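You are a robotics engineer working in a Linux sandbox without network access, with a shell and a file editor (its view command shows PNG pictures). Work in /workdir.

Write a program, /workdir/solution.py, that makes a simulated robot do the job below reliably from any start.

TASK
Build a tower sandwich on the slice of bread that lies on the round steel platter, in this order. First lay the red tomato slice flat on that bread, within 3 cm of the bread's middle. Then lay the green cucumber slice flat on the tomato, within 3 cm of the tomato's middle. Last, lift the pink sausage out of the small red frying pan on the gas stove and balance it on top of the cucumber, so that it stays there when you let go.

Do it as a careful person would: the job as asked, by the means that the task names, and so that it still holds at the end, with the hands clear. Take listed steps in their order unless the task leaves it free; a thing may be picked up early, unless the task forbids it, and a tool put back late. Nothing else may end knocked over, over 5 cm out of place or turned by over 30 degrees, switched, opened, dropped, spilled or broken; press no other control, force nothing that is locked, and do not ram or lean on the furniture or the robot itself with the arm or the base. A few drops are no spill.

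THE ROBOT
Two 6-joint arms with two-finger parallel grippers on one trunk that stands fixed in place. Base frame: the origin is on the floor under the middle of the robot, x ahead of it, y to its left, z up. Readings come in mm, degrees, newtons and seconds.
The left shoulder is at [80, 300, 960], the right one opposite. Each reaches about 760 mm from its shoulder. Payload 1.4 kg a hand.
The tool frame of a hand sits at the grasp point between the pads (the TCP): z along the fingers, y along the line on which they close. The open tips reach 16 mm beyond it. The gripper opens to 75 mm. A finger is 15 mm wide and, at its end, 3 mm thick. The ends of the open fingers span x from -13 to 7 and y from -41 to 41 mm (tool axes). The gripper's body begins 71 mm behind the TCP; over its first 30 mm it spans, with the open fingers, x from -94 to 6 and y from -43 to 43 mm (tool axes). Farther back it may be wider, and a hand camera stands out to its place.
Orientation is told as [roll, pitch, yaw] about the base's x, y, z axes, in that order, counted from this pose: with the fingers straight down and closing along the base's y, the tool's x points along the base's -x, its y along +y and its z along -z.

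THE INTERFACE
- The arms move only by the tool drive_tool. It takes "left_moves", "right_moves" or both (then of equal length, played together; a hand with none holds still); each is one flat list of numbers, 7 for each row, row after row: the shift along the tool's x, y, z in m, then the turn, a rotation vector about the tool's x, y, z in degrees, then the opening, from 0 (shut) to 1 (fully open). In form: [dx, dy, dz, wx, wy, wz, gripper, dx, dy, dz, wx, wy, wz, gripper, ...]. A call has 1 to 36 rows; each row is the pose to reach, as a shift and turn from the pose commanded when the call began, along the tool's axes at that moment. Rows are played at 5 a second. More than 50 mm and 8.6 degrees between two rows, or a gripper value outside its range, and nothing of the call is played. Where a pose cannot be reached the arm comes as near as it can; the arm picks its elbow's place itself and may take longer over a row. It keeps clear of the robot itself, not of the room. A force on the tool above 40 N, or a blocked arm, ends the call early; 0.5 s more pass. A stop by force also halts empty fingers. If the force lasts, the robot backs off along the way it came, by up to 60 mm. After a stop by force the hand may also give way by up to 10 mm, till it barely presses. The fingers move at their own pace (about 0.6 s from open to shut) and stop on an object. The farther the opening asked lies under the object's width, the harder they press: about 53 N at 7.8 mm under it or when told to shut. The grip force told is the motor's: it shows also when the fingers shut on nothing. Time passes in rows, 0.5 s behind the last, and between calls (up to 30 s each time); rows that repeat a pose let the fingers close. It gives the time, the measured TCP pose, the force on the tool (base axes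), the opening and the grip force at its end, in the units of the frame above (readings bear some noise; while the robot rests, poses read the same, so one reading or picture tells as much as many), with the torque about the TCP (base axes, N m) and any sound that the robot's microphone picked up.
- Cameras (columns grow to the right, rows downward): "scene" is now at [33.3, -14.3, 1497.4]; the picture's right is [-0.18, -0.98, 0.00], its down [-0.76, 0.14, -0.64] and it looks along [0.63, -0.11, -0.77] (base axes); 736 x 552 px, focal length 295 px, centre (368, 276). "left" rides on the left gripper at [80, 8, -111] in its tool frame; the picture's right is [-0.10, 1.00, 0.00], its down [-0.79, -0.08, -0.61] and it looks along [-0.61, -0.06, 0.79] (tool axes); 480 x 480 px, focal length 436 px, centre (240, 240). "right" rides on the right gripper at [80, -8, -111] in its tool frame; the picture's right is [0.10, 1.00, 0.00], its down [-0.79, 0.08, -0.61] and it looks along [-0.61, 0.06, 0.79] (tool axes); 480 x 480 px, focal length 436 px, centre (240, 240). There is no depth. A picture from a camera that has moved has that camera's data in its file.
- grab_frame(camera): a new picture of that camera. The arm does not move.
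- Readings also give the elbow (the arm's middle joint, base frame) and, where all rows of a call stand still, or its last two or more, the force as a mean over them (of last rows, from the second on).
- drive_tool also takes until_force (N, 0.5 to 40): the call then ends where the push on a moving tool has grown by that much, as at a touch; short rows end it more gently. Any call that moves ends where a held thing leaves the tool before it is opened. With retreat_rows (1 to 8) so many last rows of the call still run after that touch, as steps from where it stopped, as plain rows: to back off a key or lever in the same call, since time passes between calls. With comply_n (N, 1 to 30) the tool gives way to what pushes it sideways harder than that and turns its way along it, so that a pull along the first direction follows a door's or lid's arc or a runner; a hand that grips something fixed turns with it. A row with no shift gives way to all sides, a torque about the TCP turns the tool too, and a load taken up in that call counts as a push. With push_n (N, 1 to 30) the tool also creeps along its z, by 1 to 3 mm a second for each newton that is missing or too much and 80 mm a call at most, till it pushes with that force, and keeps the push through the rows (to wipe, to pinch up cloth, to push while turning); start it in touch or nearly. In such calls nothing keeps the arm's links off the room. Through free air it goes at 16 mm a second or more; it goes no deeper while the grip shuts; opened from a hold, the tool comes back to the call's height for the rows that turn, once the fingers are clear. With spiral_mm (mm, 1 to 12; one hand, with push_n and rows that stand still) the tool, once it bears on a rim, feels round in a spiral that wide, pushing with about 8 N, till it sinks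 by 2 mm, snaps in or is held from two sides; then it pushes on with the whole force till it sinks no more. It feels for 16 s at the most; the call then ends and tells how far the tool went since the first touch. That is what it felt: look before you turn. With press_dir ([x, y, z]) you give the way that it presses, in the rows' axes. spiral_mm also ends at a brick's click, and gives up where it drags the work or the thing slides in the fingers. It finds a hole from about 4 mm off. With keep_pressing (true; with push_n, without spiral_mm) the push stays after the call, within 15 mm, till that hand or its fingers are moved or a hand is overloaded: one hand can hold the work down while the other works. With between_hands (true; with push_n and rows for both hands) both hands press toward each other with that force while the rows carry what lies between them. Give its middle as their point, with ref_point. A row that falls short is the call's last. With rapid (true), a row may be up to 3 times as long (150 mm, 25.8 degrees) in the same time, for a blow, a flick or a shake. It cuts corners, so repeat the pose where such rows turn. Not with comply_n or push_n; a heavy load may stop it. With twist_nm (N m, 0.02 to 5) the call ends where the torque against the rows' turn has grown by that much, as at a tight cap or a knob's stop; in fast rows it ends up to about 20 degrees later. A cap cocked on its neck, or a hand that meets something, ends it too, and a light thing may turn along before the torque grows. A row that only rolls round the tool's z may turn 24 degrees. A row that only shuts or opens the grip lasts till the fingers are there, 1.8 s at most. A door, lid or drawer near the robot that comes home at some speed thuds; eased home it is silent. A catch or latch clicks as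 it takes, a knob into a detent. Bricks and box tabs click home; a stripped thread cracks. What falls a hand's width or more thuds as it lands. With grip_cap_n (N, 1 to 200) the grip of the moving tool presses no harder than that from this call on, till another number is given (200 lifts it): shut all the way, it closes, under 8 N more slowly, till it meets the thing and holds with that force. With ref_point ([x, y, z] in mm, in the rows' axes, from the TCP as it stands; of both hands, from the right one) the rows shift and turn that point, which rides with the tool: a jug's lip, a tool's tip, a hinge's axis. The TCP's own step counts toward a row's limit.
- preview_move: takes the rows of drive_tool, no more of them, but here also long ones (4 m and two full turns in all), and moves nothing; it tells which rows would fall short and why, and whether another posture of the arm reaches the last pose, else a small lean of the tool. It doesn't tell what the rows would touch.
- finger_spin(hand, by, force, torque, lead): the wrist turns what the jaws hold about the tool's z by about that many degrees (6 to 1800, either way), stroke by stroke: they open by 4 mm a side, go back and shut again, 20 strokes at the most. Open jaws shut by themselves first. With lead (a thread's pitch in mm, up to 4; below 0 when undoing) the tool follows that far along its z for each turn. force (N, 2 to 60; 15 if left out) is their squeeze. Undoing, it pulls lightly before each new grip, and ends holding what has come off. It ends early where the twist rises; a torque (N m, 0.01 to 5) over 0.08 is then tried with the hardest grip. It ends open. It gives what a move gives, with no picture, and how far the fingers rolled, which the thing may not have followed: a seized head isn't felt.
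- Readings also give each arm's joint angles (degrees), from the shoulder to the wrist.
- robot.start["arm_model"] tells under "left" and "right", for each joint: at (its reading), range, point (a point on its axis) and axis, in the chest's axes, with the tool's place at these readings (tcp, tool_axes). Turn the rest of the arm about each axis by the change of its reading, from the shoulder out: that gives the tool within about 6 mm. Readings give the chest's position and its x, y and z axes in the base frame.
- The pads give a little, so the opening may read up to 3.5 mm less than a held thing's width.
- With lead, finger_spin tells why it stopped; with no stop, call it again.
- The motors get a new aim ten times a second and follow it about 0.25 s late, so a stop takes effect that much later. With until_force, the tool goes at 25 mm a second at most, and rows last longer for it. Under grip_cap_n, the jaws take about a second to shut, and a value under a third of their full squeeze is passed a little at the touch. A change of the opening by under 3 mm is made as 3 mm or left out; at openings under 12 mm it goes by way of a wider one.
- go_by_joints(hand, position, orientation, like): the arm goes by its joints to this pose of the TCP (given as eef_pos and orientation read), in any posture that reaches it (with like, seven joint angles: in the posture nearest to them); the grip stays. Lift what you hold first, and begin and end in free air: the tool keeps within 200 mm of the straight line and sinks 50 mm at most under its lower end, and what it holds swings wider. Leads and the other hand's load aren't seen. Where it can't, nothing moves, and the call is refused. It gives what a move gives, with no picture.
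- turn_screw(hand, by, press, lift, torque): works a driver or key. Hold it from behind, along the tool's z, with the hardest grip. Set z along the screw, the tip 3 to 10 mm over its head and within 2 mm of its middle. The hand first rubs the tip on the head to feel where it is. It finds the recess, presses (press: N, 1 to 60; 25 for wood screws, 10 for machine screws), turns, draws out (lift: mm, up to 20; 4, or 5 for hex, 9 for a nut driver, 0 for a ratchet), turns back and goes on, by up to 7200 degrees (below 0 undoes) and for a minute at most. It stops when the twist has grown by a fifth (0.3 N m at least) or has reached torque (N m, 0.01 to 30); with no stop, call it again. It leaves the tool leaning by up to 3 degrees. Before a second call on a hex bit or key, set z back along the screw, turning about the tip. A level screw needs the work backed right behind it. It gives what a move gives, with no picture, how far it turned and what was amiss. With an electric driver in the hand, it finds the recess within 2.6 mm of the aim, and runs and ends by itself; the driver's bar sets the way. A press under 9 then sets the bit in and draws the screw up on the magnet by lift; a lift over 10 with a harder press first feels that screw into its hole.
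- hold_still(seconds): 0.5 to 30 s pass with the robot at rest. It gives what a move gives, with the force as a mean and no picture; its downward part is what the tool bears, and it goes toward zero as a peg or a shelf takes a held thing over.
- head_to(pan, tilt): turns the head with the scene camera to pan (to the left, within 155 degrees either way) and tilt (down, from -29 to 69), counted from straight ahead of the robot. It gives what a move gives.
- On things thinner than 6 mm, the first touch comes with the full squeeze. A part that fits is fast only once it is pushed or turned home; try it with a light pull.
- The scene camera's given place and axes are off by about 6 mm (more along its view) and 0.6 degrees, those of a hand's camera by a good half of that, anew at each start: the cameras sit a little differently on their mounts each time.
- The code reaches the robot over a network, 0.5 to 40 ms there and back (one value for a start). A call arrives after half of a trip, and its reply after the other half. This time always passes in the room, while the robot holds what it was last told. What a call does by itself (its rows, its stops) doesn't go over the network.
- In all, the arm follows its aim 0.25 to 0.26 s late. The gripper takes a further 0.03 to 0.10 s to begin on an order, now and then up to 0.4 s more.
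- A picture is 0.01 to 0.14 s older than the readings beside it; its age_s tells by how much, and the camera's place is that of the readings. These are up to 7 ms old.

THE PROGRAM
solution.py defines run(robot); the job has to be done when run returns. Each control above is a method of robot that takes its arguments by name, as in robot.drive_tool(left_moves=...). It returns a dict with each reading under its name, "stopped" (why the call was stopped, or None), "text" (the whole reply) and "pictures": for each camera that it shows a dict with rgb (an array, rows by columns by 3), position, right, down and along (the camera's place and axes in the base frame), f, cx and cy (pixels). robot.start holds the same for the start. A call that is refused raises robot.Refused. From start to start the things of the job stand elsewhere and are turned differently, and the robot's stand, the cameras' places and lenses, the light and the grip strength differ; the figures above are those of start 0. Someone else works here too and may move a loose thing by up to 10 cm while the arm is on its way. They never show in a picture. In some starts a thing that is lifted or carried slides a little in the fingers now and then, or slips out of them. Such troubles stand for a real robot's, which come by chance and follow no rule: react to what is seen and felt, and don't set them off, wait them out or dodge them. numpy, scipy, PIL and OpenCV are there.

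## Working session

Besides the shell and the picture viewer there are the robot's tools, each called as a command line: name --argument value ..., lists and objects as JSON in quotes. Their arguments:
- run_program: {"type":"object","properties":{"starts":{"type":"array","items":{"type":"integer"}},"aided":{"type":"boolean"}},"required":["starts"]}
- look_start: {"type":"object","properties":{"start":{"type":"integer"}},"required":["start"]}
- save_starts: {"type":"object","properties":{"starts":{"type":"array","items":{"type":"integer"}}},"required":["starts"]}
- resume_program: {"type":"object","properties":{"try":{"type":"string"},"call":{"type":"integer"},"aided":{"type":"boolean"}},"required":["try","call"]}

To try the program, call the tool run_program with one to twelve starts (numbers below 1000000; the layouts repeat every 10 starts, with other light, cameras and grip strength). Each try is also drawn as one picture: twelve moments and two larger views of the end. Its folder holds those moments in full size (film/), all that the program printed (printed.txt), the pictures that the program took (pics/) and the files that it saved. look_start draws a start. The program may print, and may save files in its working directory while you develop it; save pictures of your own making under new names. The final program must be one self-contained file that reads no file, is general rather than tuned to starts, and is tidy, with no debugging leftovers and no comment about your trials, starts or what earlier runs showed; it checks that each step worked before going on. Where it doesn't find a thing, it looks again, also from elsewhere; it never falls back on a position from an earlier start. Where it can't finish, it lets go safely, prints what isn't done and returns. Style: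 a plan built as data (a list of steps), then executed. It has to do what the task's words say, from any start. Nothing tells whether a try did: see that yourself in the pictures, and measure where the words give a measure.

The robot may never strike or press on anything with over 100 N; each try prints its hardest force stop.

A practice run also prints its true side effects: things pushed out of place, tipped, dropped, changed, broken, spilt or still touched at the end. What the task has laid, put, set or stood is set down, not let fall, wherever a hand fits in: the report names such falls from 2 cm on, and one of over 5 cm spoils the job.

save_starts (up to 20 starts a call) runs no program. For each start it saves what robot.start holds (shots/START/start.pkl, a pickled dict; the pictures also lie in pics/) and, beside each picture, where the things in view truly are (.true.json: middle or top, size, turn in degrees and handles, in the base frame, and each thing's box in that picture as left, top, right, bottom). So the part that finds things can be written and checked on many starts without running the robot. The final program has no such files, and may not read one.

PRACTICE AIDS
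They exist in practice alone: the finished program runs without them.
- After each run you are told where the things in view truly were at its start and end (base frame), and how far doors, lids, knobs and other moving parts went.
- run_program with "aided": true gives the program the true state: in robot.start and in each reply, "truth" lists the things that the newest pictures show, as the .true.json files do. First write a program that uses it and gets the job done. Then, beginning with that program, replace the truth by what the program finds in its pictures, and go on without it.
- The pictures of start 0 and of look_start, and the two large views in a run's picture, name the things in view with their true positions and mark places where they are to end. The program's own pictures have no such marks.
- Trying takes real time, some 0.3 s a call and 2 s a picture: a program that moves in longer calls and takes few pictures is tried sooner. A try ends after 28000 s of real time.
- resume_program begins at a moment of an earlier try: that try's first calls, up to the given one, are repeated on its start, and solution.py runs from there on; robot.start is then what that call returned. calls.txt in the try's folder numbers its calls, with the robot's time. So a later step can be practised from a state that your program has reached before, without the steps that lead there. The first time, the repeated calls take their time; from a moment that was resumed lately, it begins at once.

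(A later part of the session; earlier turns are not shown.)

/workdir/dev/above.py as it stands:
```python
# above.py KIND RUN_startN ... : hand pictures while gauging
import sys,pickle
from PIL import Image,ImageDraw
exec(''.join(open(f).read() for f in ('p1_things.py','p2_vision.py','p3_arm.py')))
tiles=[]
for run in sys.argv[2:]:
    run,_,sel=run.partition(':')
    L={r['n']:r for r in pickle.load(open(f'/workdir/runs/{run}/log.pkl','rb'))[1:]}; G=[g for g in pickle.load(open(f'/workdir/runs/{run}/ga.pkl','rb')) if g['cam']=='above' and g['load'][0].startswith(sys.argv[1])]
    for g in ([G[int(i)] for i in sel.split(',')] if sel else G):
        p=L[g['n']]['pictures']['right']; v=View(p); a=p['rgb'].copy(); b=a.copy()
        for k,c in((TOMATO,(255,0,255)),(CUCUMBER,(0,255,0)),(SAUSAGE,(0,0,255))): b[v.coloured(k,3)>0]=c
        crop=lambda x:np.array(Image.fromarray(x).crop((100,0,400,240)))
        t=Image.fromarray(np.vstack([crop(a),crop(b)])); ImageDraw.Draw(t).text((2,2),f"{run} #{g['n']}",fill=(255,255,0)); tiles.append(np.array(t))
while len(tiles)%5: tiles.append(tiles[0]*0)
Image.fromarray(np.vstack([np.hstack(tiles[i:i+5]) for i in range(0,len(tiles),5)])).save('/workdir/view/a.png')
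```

View /workdir/view/a.png

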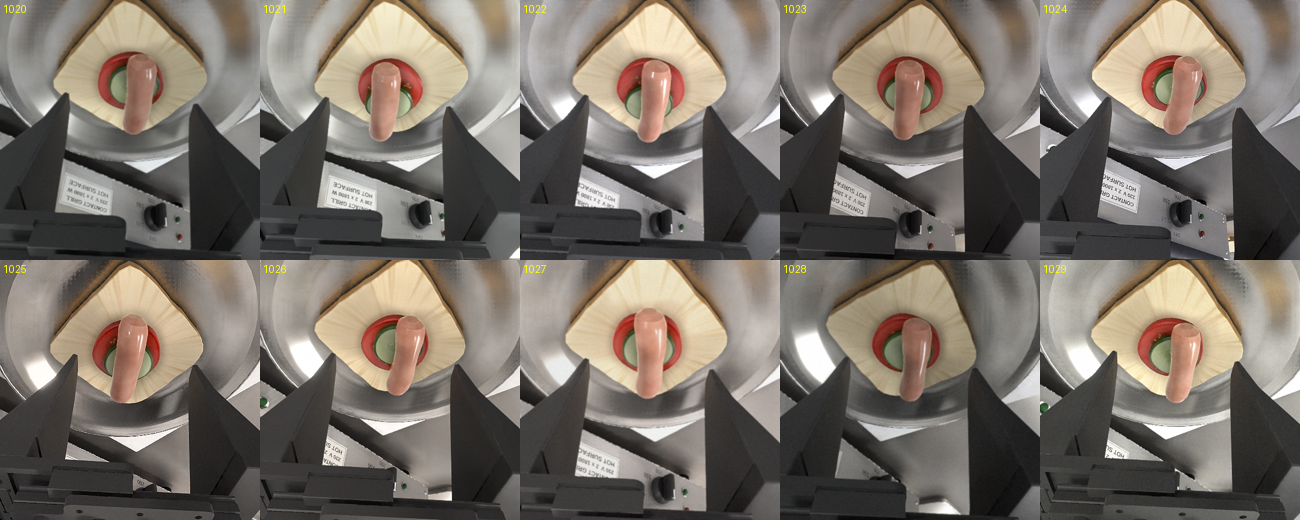

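run_program --starts '[1030,1031,1032,1033,1034,1035,1036,1037,1038,1039]'

```text
start 1030: the program ran to its end; ended at 213 s after 153 calls; force stops 0; side effects: none; picture: runs/069_start1030/film.png
truly, at the start (base frame, mm): slice of tomato middle [410.0, -439.0, 804.0], turned 165.0 degrees; slice of bread middle [468.0, -27.0, 824.0]; slice of cucumber middle [420.0, -220.0, 817.0], turned 180.0 degrees; chopping board middle [463.0, -88.0, 807.0], turned 180.0 degrees; steel platter middle [468.0, -25.0, 825.0], turned 180.0 degrees; right press dial middle [611.0, -115.0, 864.0], turned to 0.0 degrees (shut 0.0, open 240.0); left press dial middle [611.0, 150.0, 864.0], turned to 0.0 degrees (shut 0.0, open 240.0); drip tray middle [629.0, 46.0, 915.0], turned 180.0 degrees
truly, at the end (base frame, mm): slice of tomato middle [469.0, -29.0, 834.0], turned -139.0 degrees; slice of bread middle [468.0, -27.0, 824.0]; slice of cucumber middle [468.0, -31.0, 841.0], turned 171.0 degrees; sausage middle [464.0, -30.0, 855.0]; jug lid middle [452.0, -680.0, 980.0], turned 180.0 degrees; drink jug middle [452.0, -680.0, 883.0], turned 180.0 degrees
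truly, parts that move: right press dial turns from 0 (shut) to 240 (open) degrees: 0 at the start, 0 to 0 on the way, 0 at the end; left press dial turns from 0 (shut) to 240 (open) degrees: 0 at the start, 0 to 0 on the way, 0 at the end; left press lid turns from 0 (shut) to 42 (open) degrees: 17.5 at the start, 17.5 to 17.5 on the way, 17.5 at the end; cartridge lever slides from 0 (shut) to 30 (open) mm: 30 at the start, 30 to 30 on the way, 30 at the end; stove knob turns from 0 (shut) to 150 (open) degrees: 0 at the start, 0 to 0 on the way, 0 at the end; right press lid turns from 0 (shut) to 42 (open) degrees: 20.5 at the start, 20.5 to 20.5 on the way, 20.5 at the end; cartridge cover turns from 0 (shut) to 92 (open) degrees: -0 at the start, -0 to -0 on the way, -0 at the end
The tomato slice lies on the bread.
The cucumber slice lies on the tomato slice.
The sausage lies on the cucumber slice.

start 1031: the program ran to its end; ended at 227 s after 167 calls; force stops 0; side effects: none; picture: runs/069_start1031/film.png
truly, at the start (base frame, mm): slice of tomato middle [452.0, -552.0, 804.0], turned 112.0 degrees; slice of bread middle [468.0, -27.0, 824.0]; slice of cucumber middle [420.0, -220.0, 817.0], turned 180.0 degrees; sausage middle [738.0, -348.0, 903.0]; jug lid middle [452.0, -680.0, 980.0], turned 180.0 degrees; drink jug middle [452.0, -680.0, 883.0], turned 180.0 degrees; left press dial middle [611.0, 150.0, 864.0], turned to 0.0 degrees (shut 0.0, open 240.0); steel platter middle [468.0, -25.0, 825.0], turned 180.0 degrees; drip tray middle [629.0, 46.0, 915.0], turned 180.0 degrees; stove knob middle [604.0, -575.0, 846.0], turned to 0.0 degrees (shut 0.0, open 150.0); cartridge lever middle [605.0, -507.0, 828.0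], slid to 30.0 (shut 0.0, open 30.0); griddle dial middle [553.0, -795.0, 925.0], turned to 0.0 degrees (shut 0.0, open 240.0)
truly, at the end (base frame, mm): slice of tomato middle [472.0, -26.0, 834.0], turned -131.0 degrees; slice of bread middle [468.0, -27.0, 824.0]; slice of cucumber middle [472.0, -34.0, 841.0], turned 174.0 degrees; sausage middle [474.0, -30.0, 855.0]; jug lid middle [452.0, -680.0, 980.0], turned 180.0 degrees; drink jug middle [452.0, -680.0, 883.0], turned 180.0 degrees
truly, parts that move: left press dial turns from 0 (shut) to 240 (open) degrees: 0 at the start, 0 to 0 on the way, 0 at the end; stove knob turns from 0 (shut) to 150 (open) degrees: 0 at the start, 0 to 0 on the way, 0 at the end; cartridge lever slides from 0 (shut) to 30 (open) mm: 30 at the start, 30 to 30 on the way, 30 at the end; griddle dial turns from 0 (shut) to 240 (open) degrees: 0 at the start, 0 to 0 on the way, 0 at the end; right press dial turns from 0 (shut) to 240 (open) degrees: 0 at the start, 0 to 0 on the way, 0 at the end; left press lid turns from 0 (shut) to 42 (open) degrees: 17.5 at the start, 17.5 to 17.5 on the way, 17.5 at the end; cartridge cover turns from 0 (shut) to 92 (open) degrees: -0 at the start, -0 to -0 on the way, -0 at the end; right press lid turns from 0 (shut) to 42 (open) degrees: 20.5 at the start, 20.5 to 20.5 on the way, 20.5 at the end
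The tomato slice lies on the bread.
The cucumber slice lies on the tomato slice.
The sausage lies on the cucumber slice.

start 1032: the program ran to its end; ended at 212 s after 154 calls; force stops 0; side effects: none; picture: runs/069_start1032/film.png
truly, at the start (base frame, mm): slice of tomato middle [363.0, -488.0, 804.0], turned 42.0 degrees; slice of bread middle [368.0, -26.0, 824.0]; slice of cucumber middle [320.0, -220.0, 817.0], turned -180.0 degrees; sausage middle [638.0, -348.0, 903.0]; jug lid middle [352.0, -680.0, 980.0], turned -180.0 degrees; drink jug middle [352.0, -680.0, 883.0], turned -180.0 degrees; left press dial middle [511.0, 150.0, 864.0], turned to 0.0 degrees (shut 0.0, open 240.0); stove knob middle [504.0, -575.0, 846.0], turned to 0.0 degrees (shut 0.0, open 150.0); drip tray middle [528.0, 46.0, 915.0], turned -180.0 degrees; cartridge lever middle [505.0, -506.0, 828.0], slid to 30.0 (shut 0.0, open 30.0); slice of bread middle [617.0, 114.0, 1004.0]; slice of bread middle [619.0, 114.0, 991.0]; slice of bread middle [619.0, 113.0, 979.0]; slice of bread middle [619.0, 114.0, 966.0]; steel platter middle [368.0, -25.0, 825.0], turned -180.0 degrees; griddle dial middle [453.0, -795.0, 925.0], turned to 0.0 degrees (shut 0.0, open 240.0)
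truly, at the end (base frame, mm): slice of tomato middle [369.0, -29.0, 834.0], turned 119.0 degrees; slice of bread middle [368.0, -26.0, 824.0]; slice of cucumber middle [366.0, -36.0, 841.0], turned 159.0 degrees; sausage middle [368.0, -36.0, 854.0]; jug lid middle [352.0, -680.0, 980.0], turned -180.0 degrees; drink jug middle [352.0, -680.0, 883.0], turned -180.0 degrees; right counter drawer middle [404.0, 647.0, 676.0], slid to 0.0 (shut 0.0, open 380.0)
truly, parts that move: left press dial turns from 0 (shut) to 240 (open) degrees: 0 at the start, 0 to 0 on the way, 0 at the end; stove knob turns from 0 (shut) to 150 (open) degrees: 0 at the start, 0 to 0 on the way, 0 at the end; cartridge lever slides from 0 (shut) to 30 (open) mm: 30 at the start, 30 to 30 on the way, 30 at the end; griddle dial turns from 0 (shut) to 240 (open) degrees: 0 at the start, 0 to 0 on the way, 0 at the end; right counter drawer slides from 0 (shut) to 380 (open) mm: 0 at the start, 0 to 0 on the way, 0 at the end; right press dial turns from 0 (shut) to 240 (open) degrees: 0 at the start, 0 to 0 on the way, 0 at the end; left press lid turns from 0 (shut) to 42 (open) degrees: 17.5 at the start, 17.5 to 17.5 on the way, 17.5 at the end; cartridge cover turns from 0 (shut) to 92 (open) degrees: -0 at the start, -0 to -0 on the way, -0 at the end
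The tomato slice lies on the bread.
The cucumber slice lies on the tomato slice.
The sausage lies on the cucumber slice.

start 1033: the program ran to its end; ended at 216 s after 154 calls; force stops 0; side effects: none; picture: runs/069_start1033/film.png
truly, at the start (base frame, mm): slice of tomato middle [360.0, -377.0, 804.0], turned 162.0 degrees; slice of bread middle [368.0, -27.0, 824.0]; slice of cucumber middle [320.0, -220.0, 817.0], turned 180.0 degrees; sausage middle [638.0, -348.0, 903.0]; chopping board middle [363.0, -88.0, 807.0], turned 180.0 degrees; left press dial middle [511.0, 150.0, 864.0], turned to 0.0 degrees (shut 0.0, open 240.0); right press dial middle [511.0, -115.0, 864.0], turned to 0.0 degrees (shut 0.0, open 240.0); steel platter middle [368.0, -25.0, 825.0], turned 180.0 degrees; red frying pan middle [551.0, -320.0, 920.0], turned 174.0 degrees; drip tray middle [529.0, 46.0, 915.0], turned 180.0 degrees; slice of bread middle [618.0, 113.0, 1004.0]; slice of bread middle [619.0, 114.0, 991.0]; slice of bread middle [619.0, 113.0, 979.0]; slice of bread middle [619.0, 113.0, 966.0]; slice of bread middle [562.0, 537.0, 810.0]; stove knob middle [504.0, -575.0, 846.0], turned to 0.0 degrees (shut 0.0, open 150.0)
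truly, at the end (base frame, mm): slice of tomato middle [367.0, -26.0, 834.0], turned -91.0 degrees; slice of bread middle [368.0, -27.0, 824.0]; slice of cucumber middle [373.0, -14.0, 841.0], turned 126.0 degrees; sausage middle [364.0, -17.0, 854.0]; jug lid middle [352.0, -680.0, 980.0], turned 180.0 degrees; drink jug middle [352.0, -680.0, 883.0], turned 180.0 degrees; right counter drawer middle [404.0, 647.0, 676.0], slid to 0.0 (shut 0.0, open 380.0)
truly, parts that move: left press dial turns from 0 (shut) to 240 (open) degrees: 0 at the start, 0 to 0 on the way, 0 at the end; right press dial turns from 0 (shut) to 240 (open) degrees: 0 at the start, 0 to 0 on the way, 0 at the end; stove knob turns from 0 (shut) to 150 (open) degrees: 0 at the start, 0 to 0 on the way, 0 at the end; right counter drawer slides from 0 (shut) to 380 (open) mm: 0 at the start, 0 to 0 on the way, 0 at the end; left press lid turns from 0 (shut) to 42 (open) degrees: 17.5 at the start, 17.5 to 17.5 on the way, 17.5 at the end; cartridge lever slides from 0 (shut) to 30 (open) mm: 30 at the start, 30 to 30 on the way, 30 at the end; right press lid turns from 0 (shut) to 42 (open) degrees: 20.5 at the start, 20.5 to 20.5 on the way, 20.5 at the end; cartridge cover turns from 0 (shut) to 92 (open) degrees: -0 at the start, -0 to -0 on the way, -0 at the end
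The tomato slice lies on the bread.
The cucumber slice lies on the tomato slice.
The sausage lies on the cucumber slice.

start 1034: the program ran to its end; ended at 226 s after 158 calls; force stops 0; side effects: none; picture: runs/069_start1034/film.png
truly, at the start (base frame, mm): slice of tomato middle [491.0, -456.0, 804.0], turned -46.0 degrees; slice of bread middle [468.0, 23.0, 824.0]; slice of cucumber middle [420.0, -170.0, 817.0], turned 180.0 degrees; sausage middle [738.0, -298.0, 903.0]; jug lid middle [452.0, -630.0, 980.0], turned 180.0 degrees; steel platter middle [468.0, 25.0, 825.0], turned 180.0 degrees; drink jug middle [452.0, -630.0, 883.0], turned 180.0 degrees; chopping board middle [463.0, -38.0, 807.0], turned 180.0 degrees; drip tray middle [629.0, 96.0, 915.0], turned 180.0 degrees; stove knob middle [604.0, -525.0, 846.0], turned to 0.0 degrees (shut 0.0, open 150.0); right press dial middle [611.0, -65.0, 864.0], turned to 0.0 degrees (shut 0.0, open 240.0); griddle dial middle [553.0, -745.0, 925.0], turned to 0.0 degrees (shut 0.0, open 240.0); cartridge lever middle [605.0, -457.0, 828.0], slid to 30.0 (shut 0.0, open 30.0); steel dish middle [458.0, -805.0, 816.0], turned 180.0 degrees; milk pan middle [585.0, -710.0, 1077.0], turned -176.0 degrees
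truly, at the end (base frame, mm): slice of tomato middle [466.0, 25.0, 834.0], turned 13.0 degrees; slice of bread middle [468.0, 24.0, 824.0]; slice of cucumber middle [456.0, 24.0, 841.0], turned 174.0 degrees; sausage middle [454.0, 25.0, 855.0]; jug lid middle [452.0, -630.0, 980.0], turned 180.0 degrees; drink jug middle [452.0, -630.0, 883.0], turned 180.0 degrees
truly, parts that move: stove knob turns from 0 (shut) to 150 (open) degrees: 0 at the start, 0 to 0 on the way, 0 at the end; right press dial turns from 0 (shut) to 240 (open) degrees: 0 at the start, 0 to 0 on the way, 0 at the end; griddle dial turns from 0 (shut) to 240 (open) degrees: 0 at the start, 0 to 0 on the way, 0 at the end; cartridge lever slides from 0 (shut) to 30 (open) mm: 30 at the start, 30 to 30 on the way, 30 at the end; left press dial turns from 0 (shut) to 240 (open) degrees: 0 at the start, 0 to 0 on the way, 0 at the end; left press lid turns from 0 (shut) to 42 (open) degrees: 17.5 at the start, 17.5 to 17.5 on the way, 17.5 at the end; cartridge cover turns from 0 (shut) to 92 (open) degrees: -0 at the start, -0 to -0 on the way, -0 at the end; right press lid turns from 0 (shut) to 42 (open) degrees: 20.5 at the start, 20.5 to 20.5 on the way, 20.5 at the end
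The tomato slice lies on the bread.
The cucumber slice lies on the tomato slice.
The sausage lies on the cucumber slice.

start 1035: the program ran to its end; ended at 218 s after 151 calls; force stops 0; side effects: none; picture: runs/069_start1035/film.png
truly, at the start (base frame, mm): slice of tomato middle [412.0, -505.0, 804.0], turned -79.0 degrees; slice of bread middle [468.0, -27.0, 824.0]; slice of cucumber middle [420.0, -220.0, 817.0], turned 180.0 degrees; sausage middle [738.0, -348.0, 903.0]; steel platter middle [468.0, -25.0, 825.0], turned 180.0 degrees; chopping board middle [463.0, -88.0, 807.0], turned 180.0 degrees; right press dial middle [611.0, -115.0, 864.0], turned to 0.0 degrees (shut 0.0, open 240.0); drip tray middle [629.0, 46.0, 915.0], turned 180.0 degrees; red frying pan middle [651.0, -320.0, 920.0], turned 174.0 degrees; cartridge lever middle [605.0, -507.0, 828.0], slid to 30.0 (shut 0.0, open 30.0)
truly, at the end (base frame, mm): slice of tomato middle [468.0, -27.0, 834.0], turned -14.0 degrees; slice of bread middle [468.0, -27.0, 824.0]; slice of cucumber middle [466.0, -26.0, 841.0], turned -178.0 degrees; sausage middle [463.0, -24.0, 854.0]; jug lid middle [452.0, -680.0, 980.0], turned 180.0 degrees; drink jug middle [452.0, -680.0, 883.0], turned 180.0 degrees
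truly, parts that move: right press dial turns from 0 (shut) to 240 (open) degrees: 0 at the start, 0 to 0 on the way, 0 at the end; cartridge lever slides from 0 (shut) to 30 (open) mm: 30 at the start, 30 to 30 on the way, 30 at the end; left press dial turns from 0 (shut) to 240 (open) degrees: 0 at the start, 0 to 0 on the way, 0 at the end; left press lid turns from 0 (shut) to 42 (open) degrees: 17.5 at the start, 17.5 to 17.5 on the way, 17.5 at the end; stove knob turns from 0 (shut) to 150 (open) degrees: 0 at the start, 0 to 0 on the way, 0 at the end; right press lid turns from 0 (shut) to 42 (open) degrees: 20.5 at the start, 20.5 to 20.5 on the way, 20.5 at the end; cartridge cover turns from 0 (shut) to 92 (open) degrees: -0 at the start, -0 to -0 on the way, -0 at the end
The tomato slice lies on the bread.
The cucumber slice lies on the tomato slice.
The sausage lies on the cucumber slice.

start 1036: the program ran to its end; ended at 239 s after 168 calls; force stops 0; side effects: none; picture: runs/069_start1036/film.png
truly, at the start (base frame, mm): slice of tomato middle [381.0, -441.0, 804.0], turned -97.0 degrees; slice of bread middle [418.0, 23.0, 824.0]; slice of cucumber middle [370.0, -170.0, 817.0], turned 180.0 degrees; sausage middle [688.0, -298.0, 903.0]; jug lid middle [402.0, -630.0, 980.0], turned 180.0 degrees; steel platter middle [418.0, 25.0, 825.0], turned 180.0 degrees; drink jug middle [402.0, -630.0, 883.0], turned 180.0 degrees; chopping board middle [413.0, -38.0, 807.0], turned 180.0 degrees; drip tray middle [579.0, 96.0, 915.0], turned 180.0 degrees; right press dial middle [561.0, -65.0, 864.0], turned to 0.0 degrees (shut 0.0, open 240.0); stove knob middle [554.0, -525.0, 846.0], turned to 0.0 degrees (shut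 0.0, open 150.0); griddle dial middle [503.0, -745.0, 925.0], turned to 0.0 degrees (shut 0.0, open 240.0); cartridge lever middle [555.0, -457.0, 828.0], slid to 30.0 (shut 0.0, open 30.0); steel dish middle [407.0, -805.0, 825.0], turned -160.0 degrees; milk pan middle [535.0, -710.0, 1077.0], turned -176.0 degrees; steel dish middle [408.0, -805.0, 816.0], turned 180.0 degrees
truly, at the end (base frame, mm): slice of tomato middle [418.0, 24.0, 834.0], turned -32.0 degrees; slice of bread middle [418.0, 23.0, 824.0]; slice of cucumber middle [416.0, 22.0, 841.0], turned 180.0 degrees; sausage middle [410.0, 25.0, 855.0]; jug lid middle [402.0, -630.0, 980.0], turned 180.0 degrees; drink jug middle [402.0, -630.0, 883.0], turned 180.0 degrees
truly, parts that move: right press dial turns from 0 (shut) to 240 (open) degrees: 0 at the start, 0 to 0 on the way, 0 at the end; stove knob turns from 0 (shut) to 150 (open) degrees: 0 at the start, 0 to 0 on the way, 0 at the end; griddle dial turns from 0 (shut) to 240 (open) degrees: 0 at the start, 0 to 0 on the way, 0 at the end; cartridge lever slides from 0 (shut) to 30 (open) mm: 30 at the start, 30 to 30 on the way, 30 at the end; left press dial turns from 0 (shut) to 240 (open) degrees: 0 at the start, 0 to 0 on the way, 0 at the end; left press lid turns from 0 (shut) to 42 (open) degrees: 17.5 at the start, 17.5 to 17.5 on the way, 17.5 at the end; right press lid turns from 0 (shut) to 42 (open) degrees: 20.5 at the start, 20.5 to 20.5 on the way, 20.5 at the end; cartridge cover turns from 0 (shut) to 92 (open) degrees: -0 at the start, -0 to -0 on the way, -0 at the end
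The tomato slice lies on the bread.
The cucumber slice lies on the tomato slice.
The sausage lies on the cucumber slice.

start 1037: the program ran to its end; ended at 222 s after 159 calls; force stops 0; side effects: none; picture: runs/069_start1037/film.png
truly, at the start (base frame, mm): slice of tomato middle [473.0, -439.0, 804.0], turned 19.0 degrees; slice of bread middle [418.0, 23.0, 824.0]; slice of cucumber middle [370.0, -170.0, 817.0], turned 180.0 degrees; sausage middle [688.0, -298.0, 903.0]; jug lid middle [402.0, -630.0, 980.0], turned 180.0 degrees; steel platter middle [418.0, 25.0, 825.0], turned 180.0 degrees; chopping board middle [413.0, -38.0, 807.0], turned 180.0 degrees; drink jug middle [402.0, -630.0, 883.0], turned 180.0 degrees; drip tray middle [579.0, 96.0, 915.0], turned 180.0 degrees; right press dial middle [561.0, -65.0, 864.0], turned to 0.0 degrees (shut 0.0, open 240.0); stove knob middle [554.0, -525.0, 846.0], turned to 0.0 degrees (shut 0.0, open 150.0); cartridge lever middle [555.0, -457.0, 828.0], slid to 30.0 (shut 0.0, open 30.0); slice of bread middle [668.0, 163.0, 1004.0]
truly, at the end (base frame, mm): slice of tomato middle [418.0, 21.0, 834.0], turned 59.0 degrees; slice of bread middle [418.0, 23.0, 824.0]; slice of cucumber middle [411.0, 14.0, 841.0], turned -168.0 degrees; sausage middle [412.0, 17.0, 855.0]; jug lid middle [402.0, -630.0, 980.0], turned 180.0 degrees; drink jug middle [402.0, -630.0, 883.0], turned 180.0 degrees
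truly, parts that move: right press dial turns from 0 (shut) to 240 (open) degrees: 0 at the start, 0 to 0 on the way, 0 at the end; stove knob turns from 0 (shut) to 150 (open) degrees: 0 at the start, 0 to 0 on the way, 0 at the end; cartridge lever slides from 0 (shut) to 30 (open) mm: 30 at the start, 30 to 30 on the way, 30 at the end; left press dial turns from 0 (shut) to 240 (open) degrees: 0 at the start, 0 to 0 on the way, 0 at the end; left press lid turns from 0 (shut) to 42 (open) degrees: 17.5 at the start, 17.5 to 17.5 on the way, 17.5 at the end; cartridge cover turns from 0 (shut) to 92 (open) degrees: -0 at the start, -0 to -0 on the way, -0 at the end; griddle dial turns from 0 (shut) to 240 (open) degrees: 0 at the start, 0 to 0 on the way, 0 at the end; right press lid turns from 0 (shut) to 42 (open) degrees: 20.5 at the start, 20.5 to 20.5 on the way, 20.5 at the end
The tomato slice lies on the bread.
The cucumber slice lies on the tomato slice.
The sausage lies on the cucumber slice.

start 1038: the program ran to its end; ended at 213 s after 155 calls; force stops 0; side effects: none; picture: runs/069_start1038/film.png
truly, at the start (base frame, mm): slice of tomato middle [224.0, -364.0, 804.0], turned 73.0 degrees; slice of bread middle [318.0, 23.0, 824.0]; slice of cucumber middle [270.0, -170.0, 817.0], turned 180.0 degrees; sausage middle [588.0, -298.0, 903.0]; steel platter middle [318.0, 25.0, 825.0], turned 180.0 degrees; drip tray middle [479.0, 96.0, 915.0], turned 180.0 degrees; chopping board middle [313.0, -38.0, 807.0], turned 180.0 degrees; red frying pan middle [501.0, -270.0, 920.0], turned 174.0 degrees; right press dial middle [461.0, -65.0, 864.0], turned to 0.0 degrees (shut 0.0, open 240.0); left press dial middle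 [461.0, 200.0, 864.0], turned to 0.0 degrees (shut 0.0, open 240.0); gas stove middle [601.0, -379.0, 844.0], turned 180.0 degrees; stove knob middle [454.0, -525.0, 846.0], turned to 0.0 degrees (shut 0.0, open 150.0); right press lid middle [670.0, -28.0, 1058.0], turned to 20.5 degrees (shut 0.0, open 42.0); cartridge cover middle [600.0, -521.0, 883.0], turned to -0.0 degrees (shut 0.0, open 92.0); left press lid middle [667.0, 216.0, 1051.0], turned to 17.5 degrees (shut 0.0, open 42.0)
truly, at the end (base frame, mm): slice of tomato middle [318.0, 23.0, 834.0], turned 115.0 degrees; slice of bread middle [319.0, 23.0, 824.0]; slice of cucumber middle [317.0, 24.0, 841.0], turned 159.0 degrees; sausage middle [312.0, 25.0, 855.0]; jug lid middle [302.0, -630.0, 980.0], turned 180.0 degrees; drink jug middle [302.0, -630.0, 883.0], turned 180.0 degrees; griddle dial middle [403.0, -745.0, 925.0], turned to 0.0 degrees (shut 0.0, open 240.0); stove knob middle [454.0, -525.0, 846.0], turned to 0.0 degrees (shut 0.0, open 150.0); steel dish middle [307.0, -805.0, 825.0], turned -160.0 degrees; steel dish middle [308.0, -805.0, 816.0], turned 180.0 degrees; cartridge lever middle [455.0, -457.0, 828.0], slid to 30.0 (shut 0.0, open 30.0); slice of bread middle [512.0, 587.0, 810.0]; milk pan middle [435.0, -710.0, 1077.0], turned -176.0 degrees; right counter drawer middle [354.0, 697.0, 676.0], slid to 0.0 (shut 0.0, open 380.0)
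truly, parts that move: right press dial turns from 0 (shut) to 240 (open) degrees: 0 at the start, 0 to 0 on the way, 0 at the end; left press dial turns from 0 (shut) to 240 (open) degrees: 0 at the start, 0 to 0 on the way, 0 at the end; stove knob turns from 0 (shut) to 150 (open) degrees: 0 at the start, 0 to 0 on the way, 0 at the end; right press lid turns from 0 (shut) to 42 (open) degrees: 20.5 at the start, 20.5 to 20.5 on the way, 20.5 at the end; cartridge cover turns from 0 (shut) to 92 (open) degrees: -0 at the start, -0 to -0 on the way, -0 at the end; left press lid turns from 0 (shut) to 42 (open) degrees: 17.5 at the start, 17.5 to 17.5 on the way, 17.5 at the end; right counter drawer slides from 0 (shut) to 380 (open) mm: 0 at the start, 0 to 0 on the way, 0 at the end; griddle dial turns from 0 (shut) to 240 (open) degrees: 0 at the start, 0 to 0 on the way, 0 at the end
The tomato slice lies on the bread.
The cucumber slice lies on the tomato slice.
The sausage lies on the cucumber slice.

start 1039: the program ran to its end; ended at 222 s after 166 calls; force stops 0; side effects: none; picture: runs/069_start1039/film.png
truly, at the start (base frame, mm): slice of tomato middle [343.0, -414.0, 804.0], turned 128.0 degrees; slice of bread middle [368.0, -27.0, 824.0]; slice of cucumber middle [320.0, -220.0, 817.0], turned 180.0 degrees; sausage middle [638.0, -348.0, 903.0]; chopping board middle [363.0, -88.0, 807.0], turned 180.0 degrees; left press dial middle [511.0, 150.0, 864.0], turned to 0.0 degrees (shut 0.0, open 240.0); right press dial middle [511.0, -115.0, 864.0], turned to 0.0 degrees (shut 0.0, open 240.0); steel platter middle [368.0, -25.0, 825.0], turned 180.0 degrees; red frying pan middle [551.0, -320.0, 920.0], turned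 174.0 degrees; drip tray middle [529.0, 46.0, 915.0], turned 180.0 degrees; slice of bread middle [618.0, 113.0, 1004.0]; slice of bread middle [619.0, 114.0, 991.0]; slice of bread middle [619.0, 113.0, 979.0]; slice of bread middle [619.0, 113.0, 966.0]; slice of bread middle [562.0, 537.0, 810.0]; stove knob middle [504.0, -575.0, 846.0], turned to 0.0 degrees (shut 0.0, open 150.0)
truly, at the end (base frame, mm): slice of tomato middle [367.0, -24.0, 834.0], turned -168.0 degrees; slice of bread middle [368.0, -27.0, 824.0]; slice of cucumber middle [364.0, -25.0, 841.0], turned 158.0 degrees; sausage middle [361.0, -19.0, 855.0]; jug lid middle [352.0, -680.0, 980.0], turned 180.0 degrees; drink jug middle [352.0, -680.0, 883.0], turned 180.0 degrees
truly, parts that move: left press dial turns from 0 (shut) to 240 (open) degrees: 0 at the start, 0 to 0 on the way, 0 at the end; right press dial turns from 0 (shut) to 240 (open) degrees: 0 at the start, 0 to 0 on the way, 0 at the end; stove knob turns from 0 (shut) to 150 (open) degrees: 0 at the start, 0 to 0 on the way, 0 at the end; right counter drawer slides from 0 (shut) to 380 (open) mm: 0 at the start, 0 to 0 on the way, 0 at the end; cartridge lever slides from 0 (shut) to 30 (open) mm: 30 at the start, 30 to 30 on the way, 30 at the end; cartridge cover turns from 0 (shut) to 92 (open) degrees: -0 at the start, -0 to -0 on the way, -0 at the end; left press lid turns from 0 (shut) to 42 (open) degrees: 17.5 at the start, 17.5 to 17.5 on the way, 17.5 at the end; right press lid turns from 0 (shut) to 42 (open) degrees: 20.5 at the start, 20.5 to 20.5 on the way, 20.5 at the end
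The tomato slice lies on the bread.
The cucumber slice lies on the tomato slice.
The sausage lies on the cucumber slice.
```

```bash
cd /workdir; cmp solution.py dev/final_068.py && cmp solution.py runs/069_start1039/solution.py && echo same; grep -n -i -E "debug|trial|truth|open\(|pickle|harness" solution.py; cat runs/06[89]*/printed.txt | sort | uniq -c
```

```text
same
     20 The cucumber slice lies on the tomato slice.
     20 The sausage lies on the cucumber slice.
     20 The tomato slice lies on the bread.
```

View /workdir/runs/069_start1033/film.png

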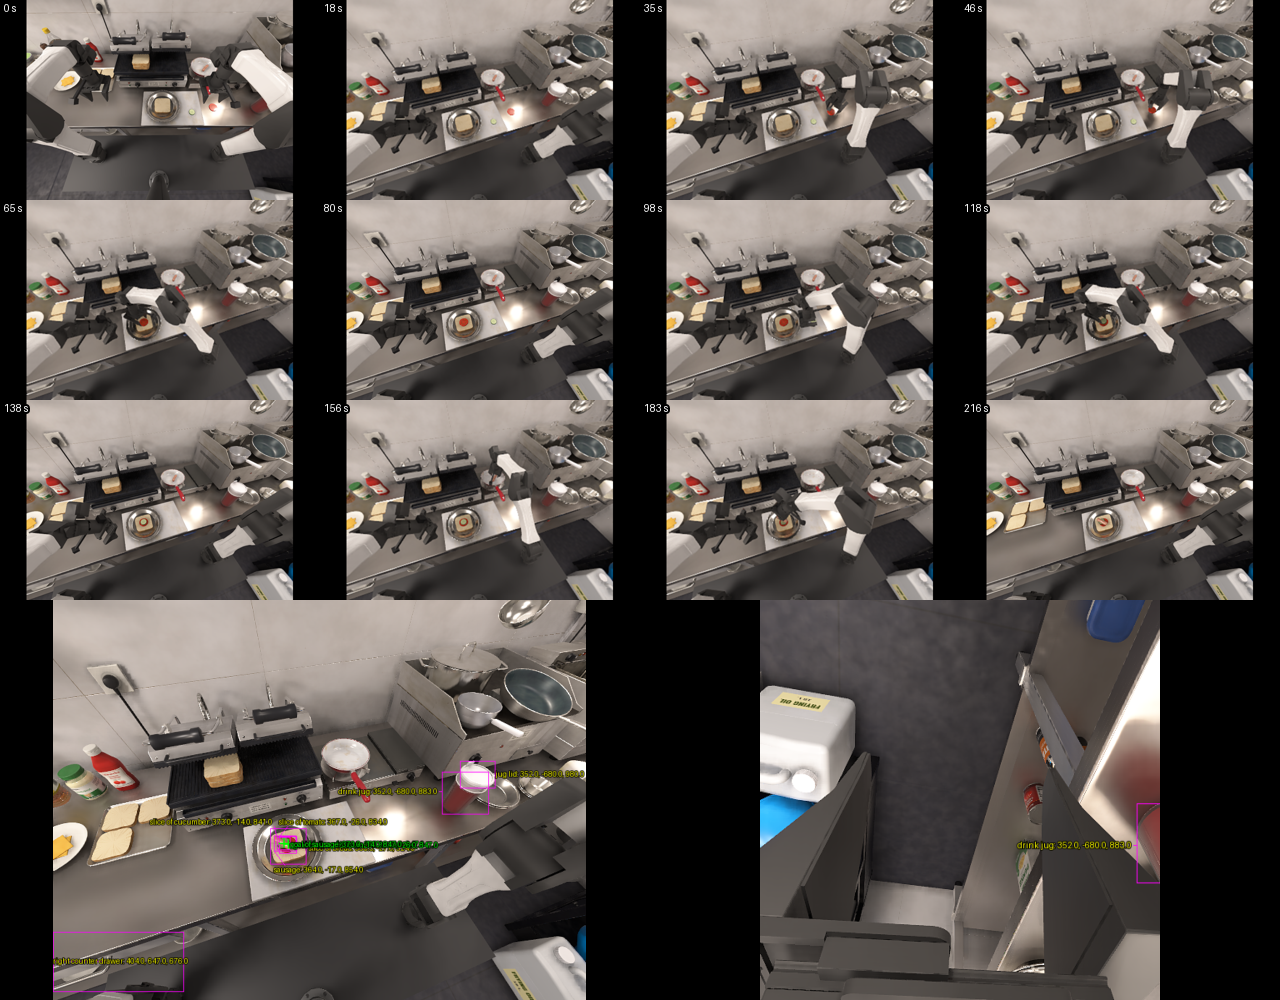

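```bash
cd /workdir && cmp solution.py dev/final_068.py && echo "identical to tested build" && python3 -m py_compile solution.py && echo compiles && wc -l solution.py && grep -nE "open\(|pickle|truth|imwrite|np\.load|np\.save" solution.py || echo "no file access / truth use found"
```

```text
identical to tested build
compiles
1338 solution.py
no file access / truth use found
```

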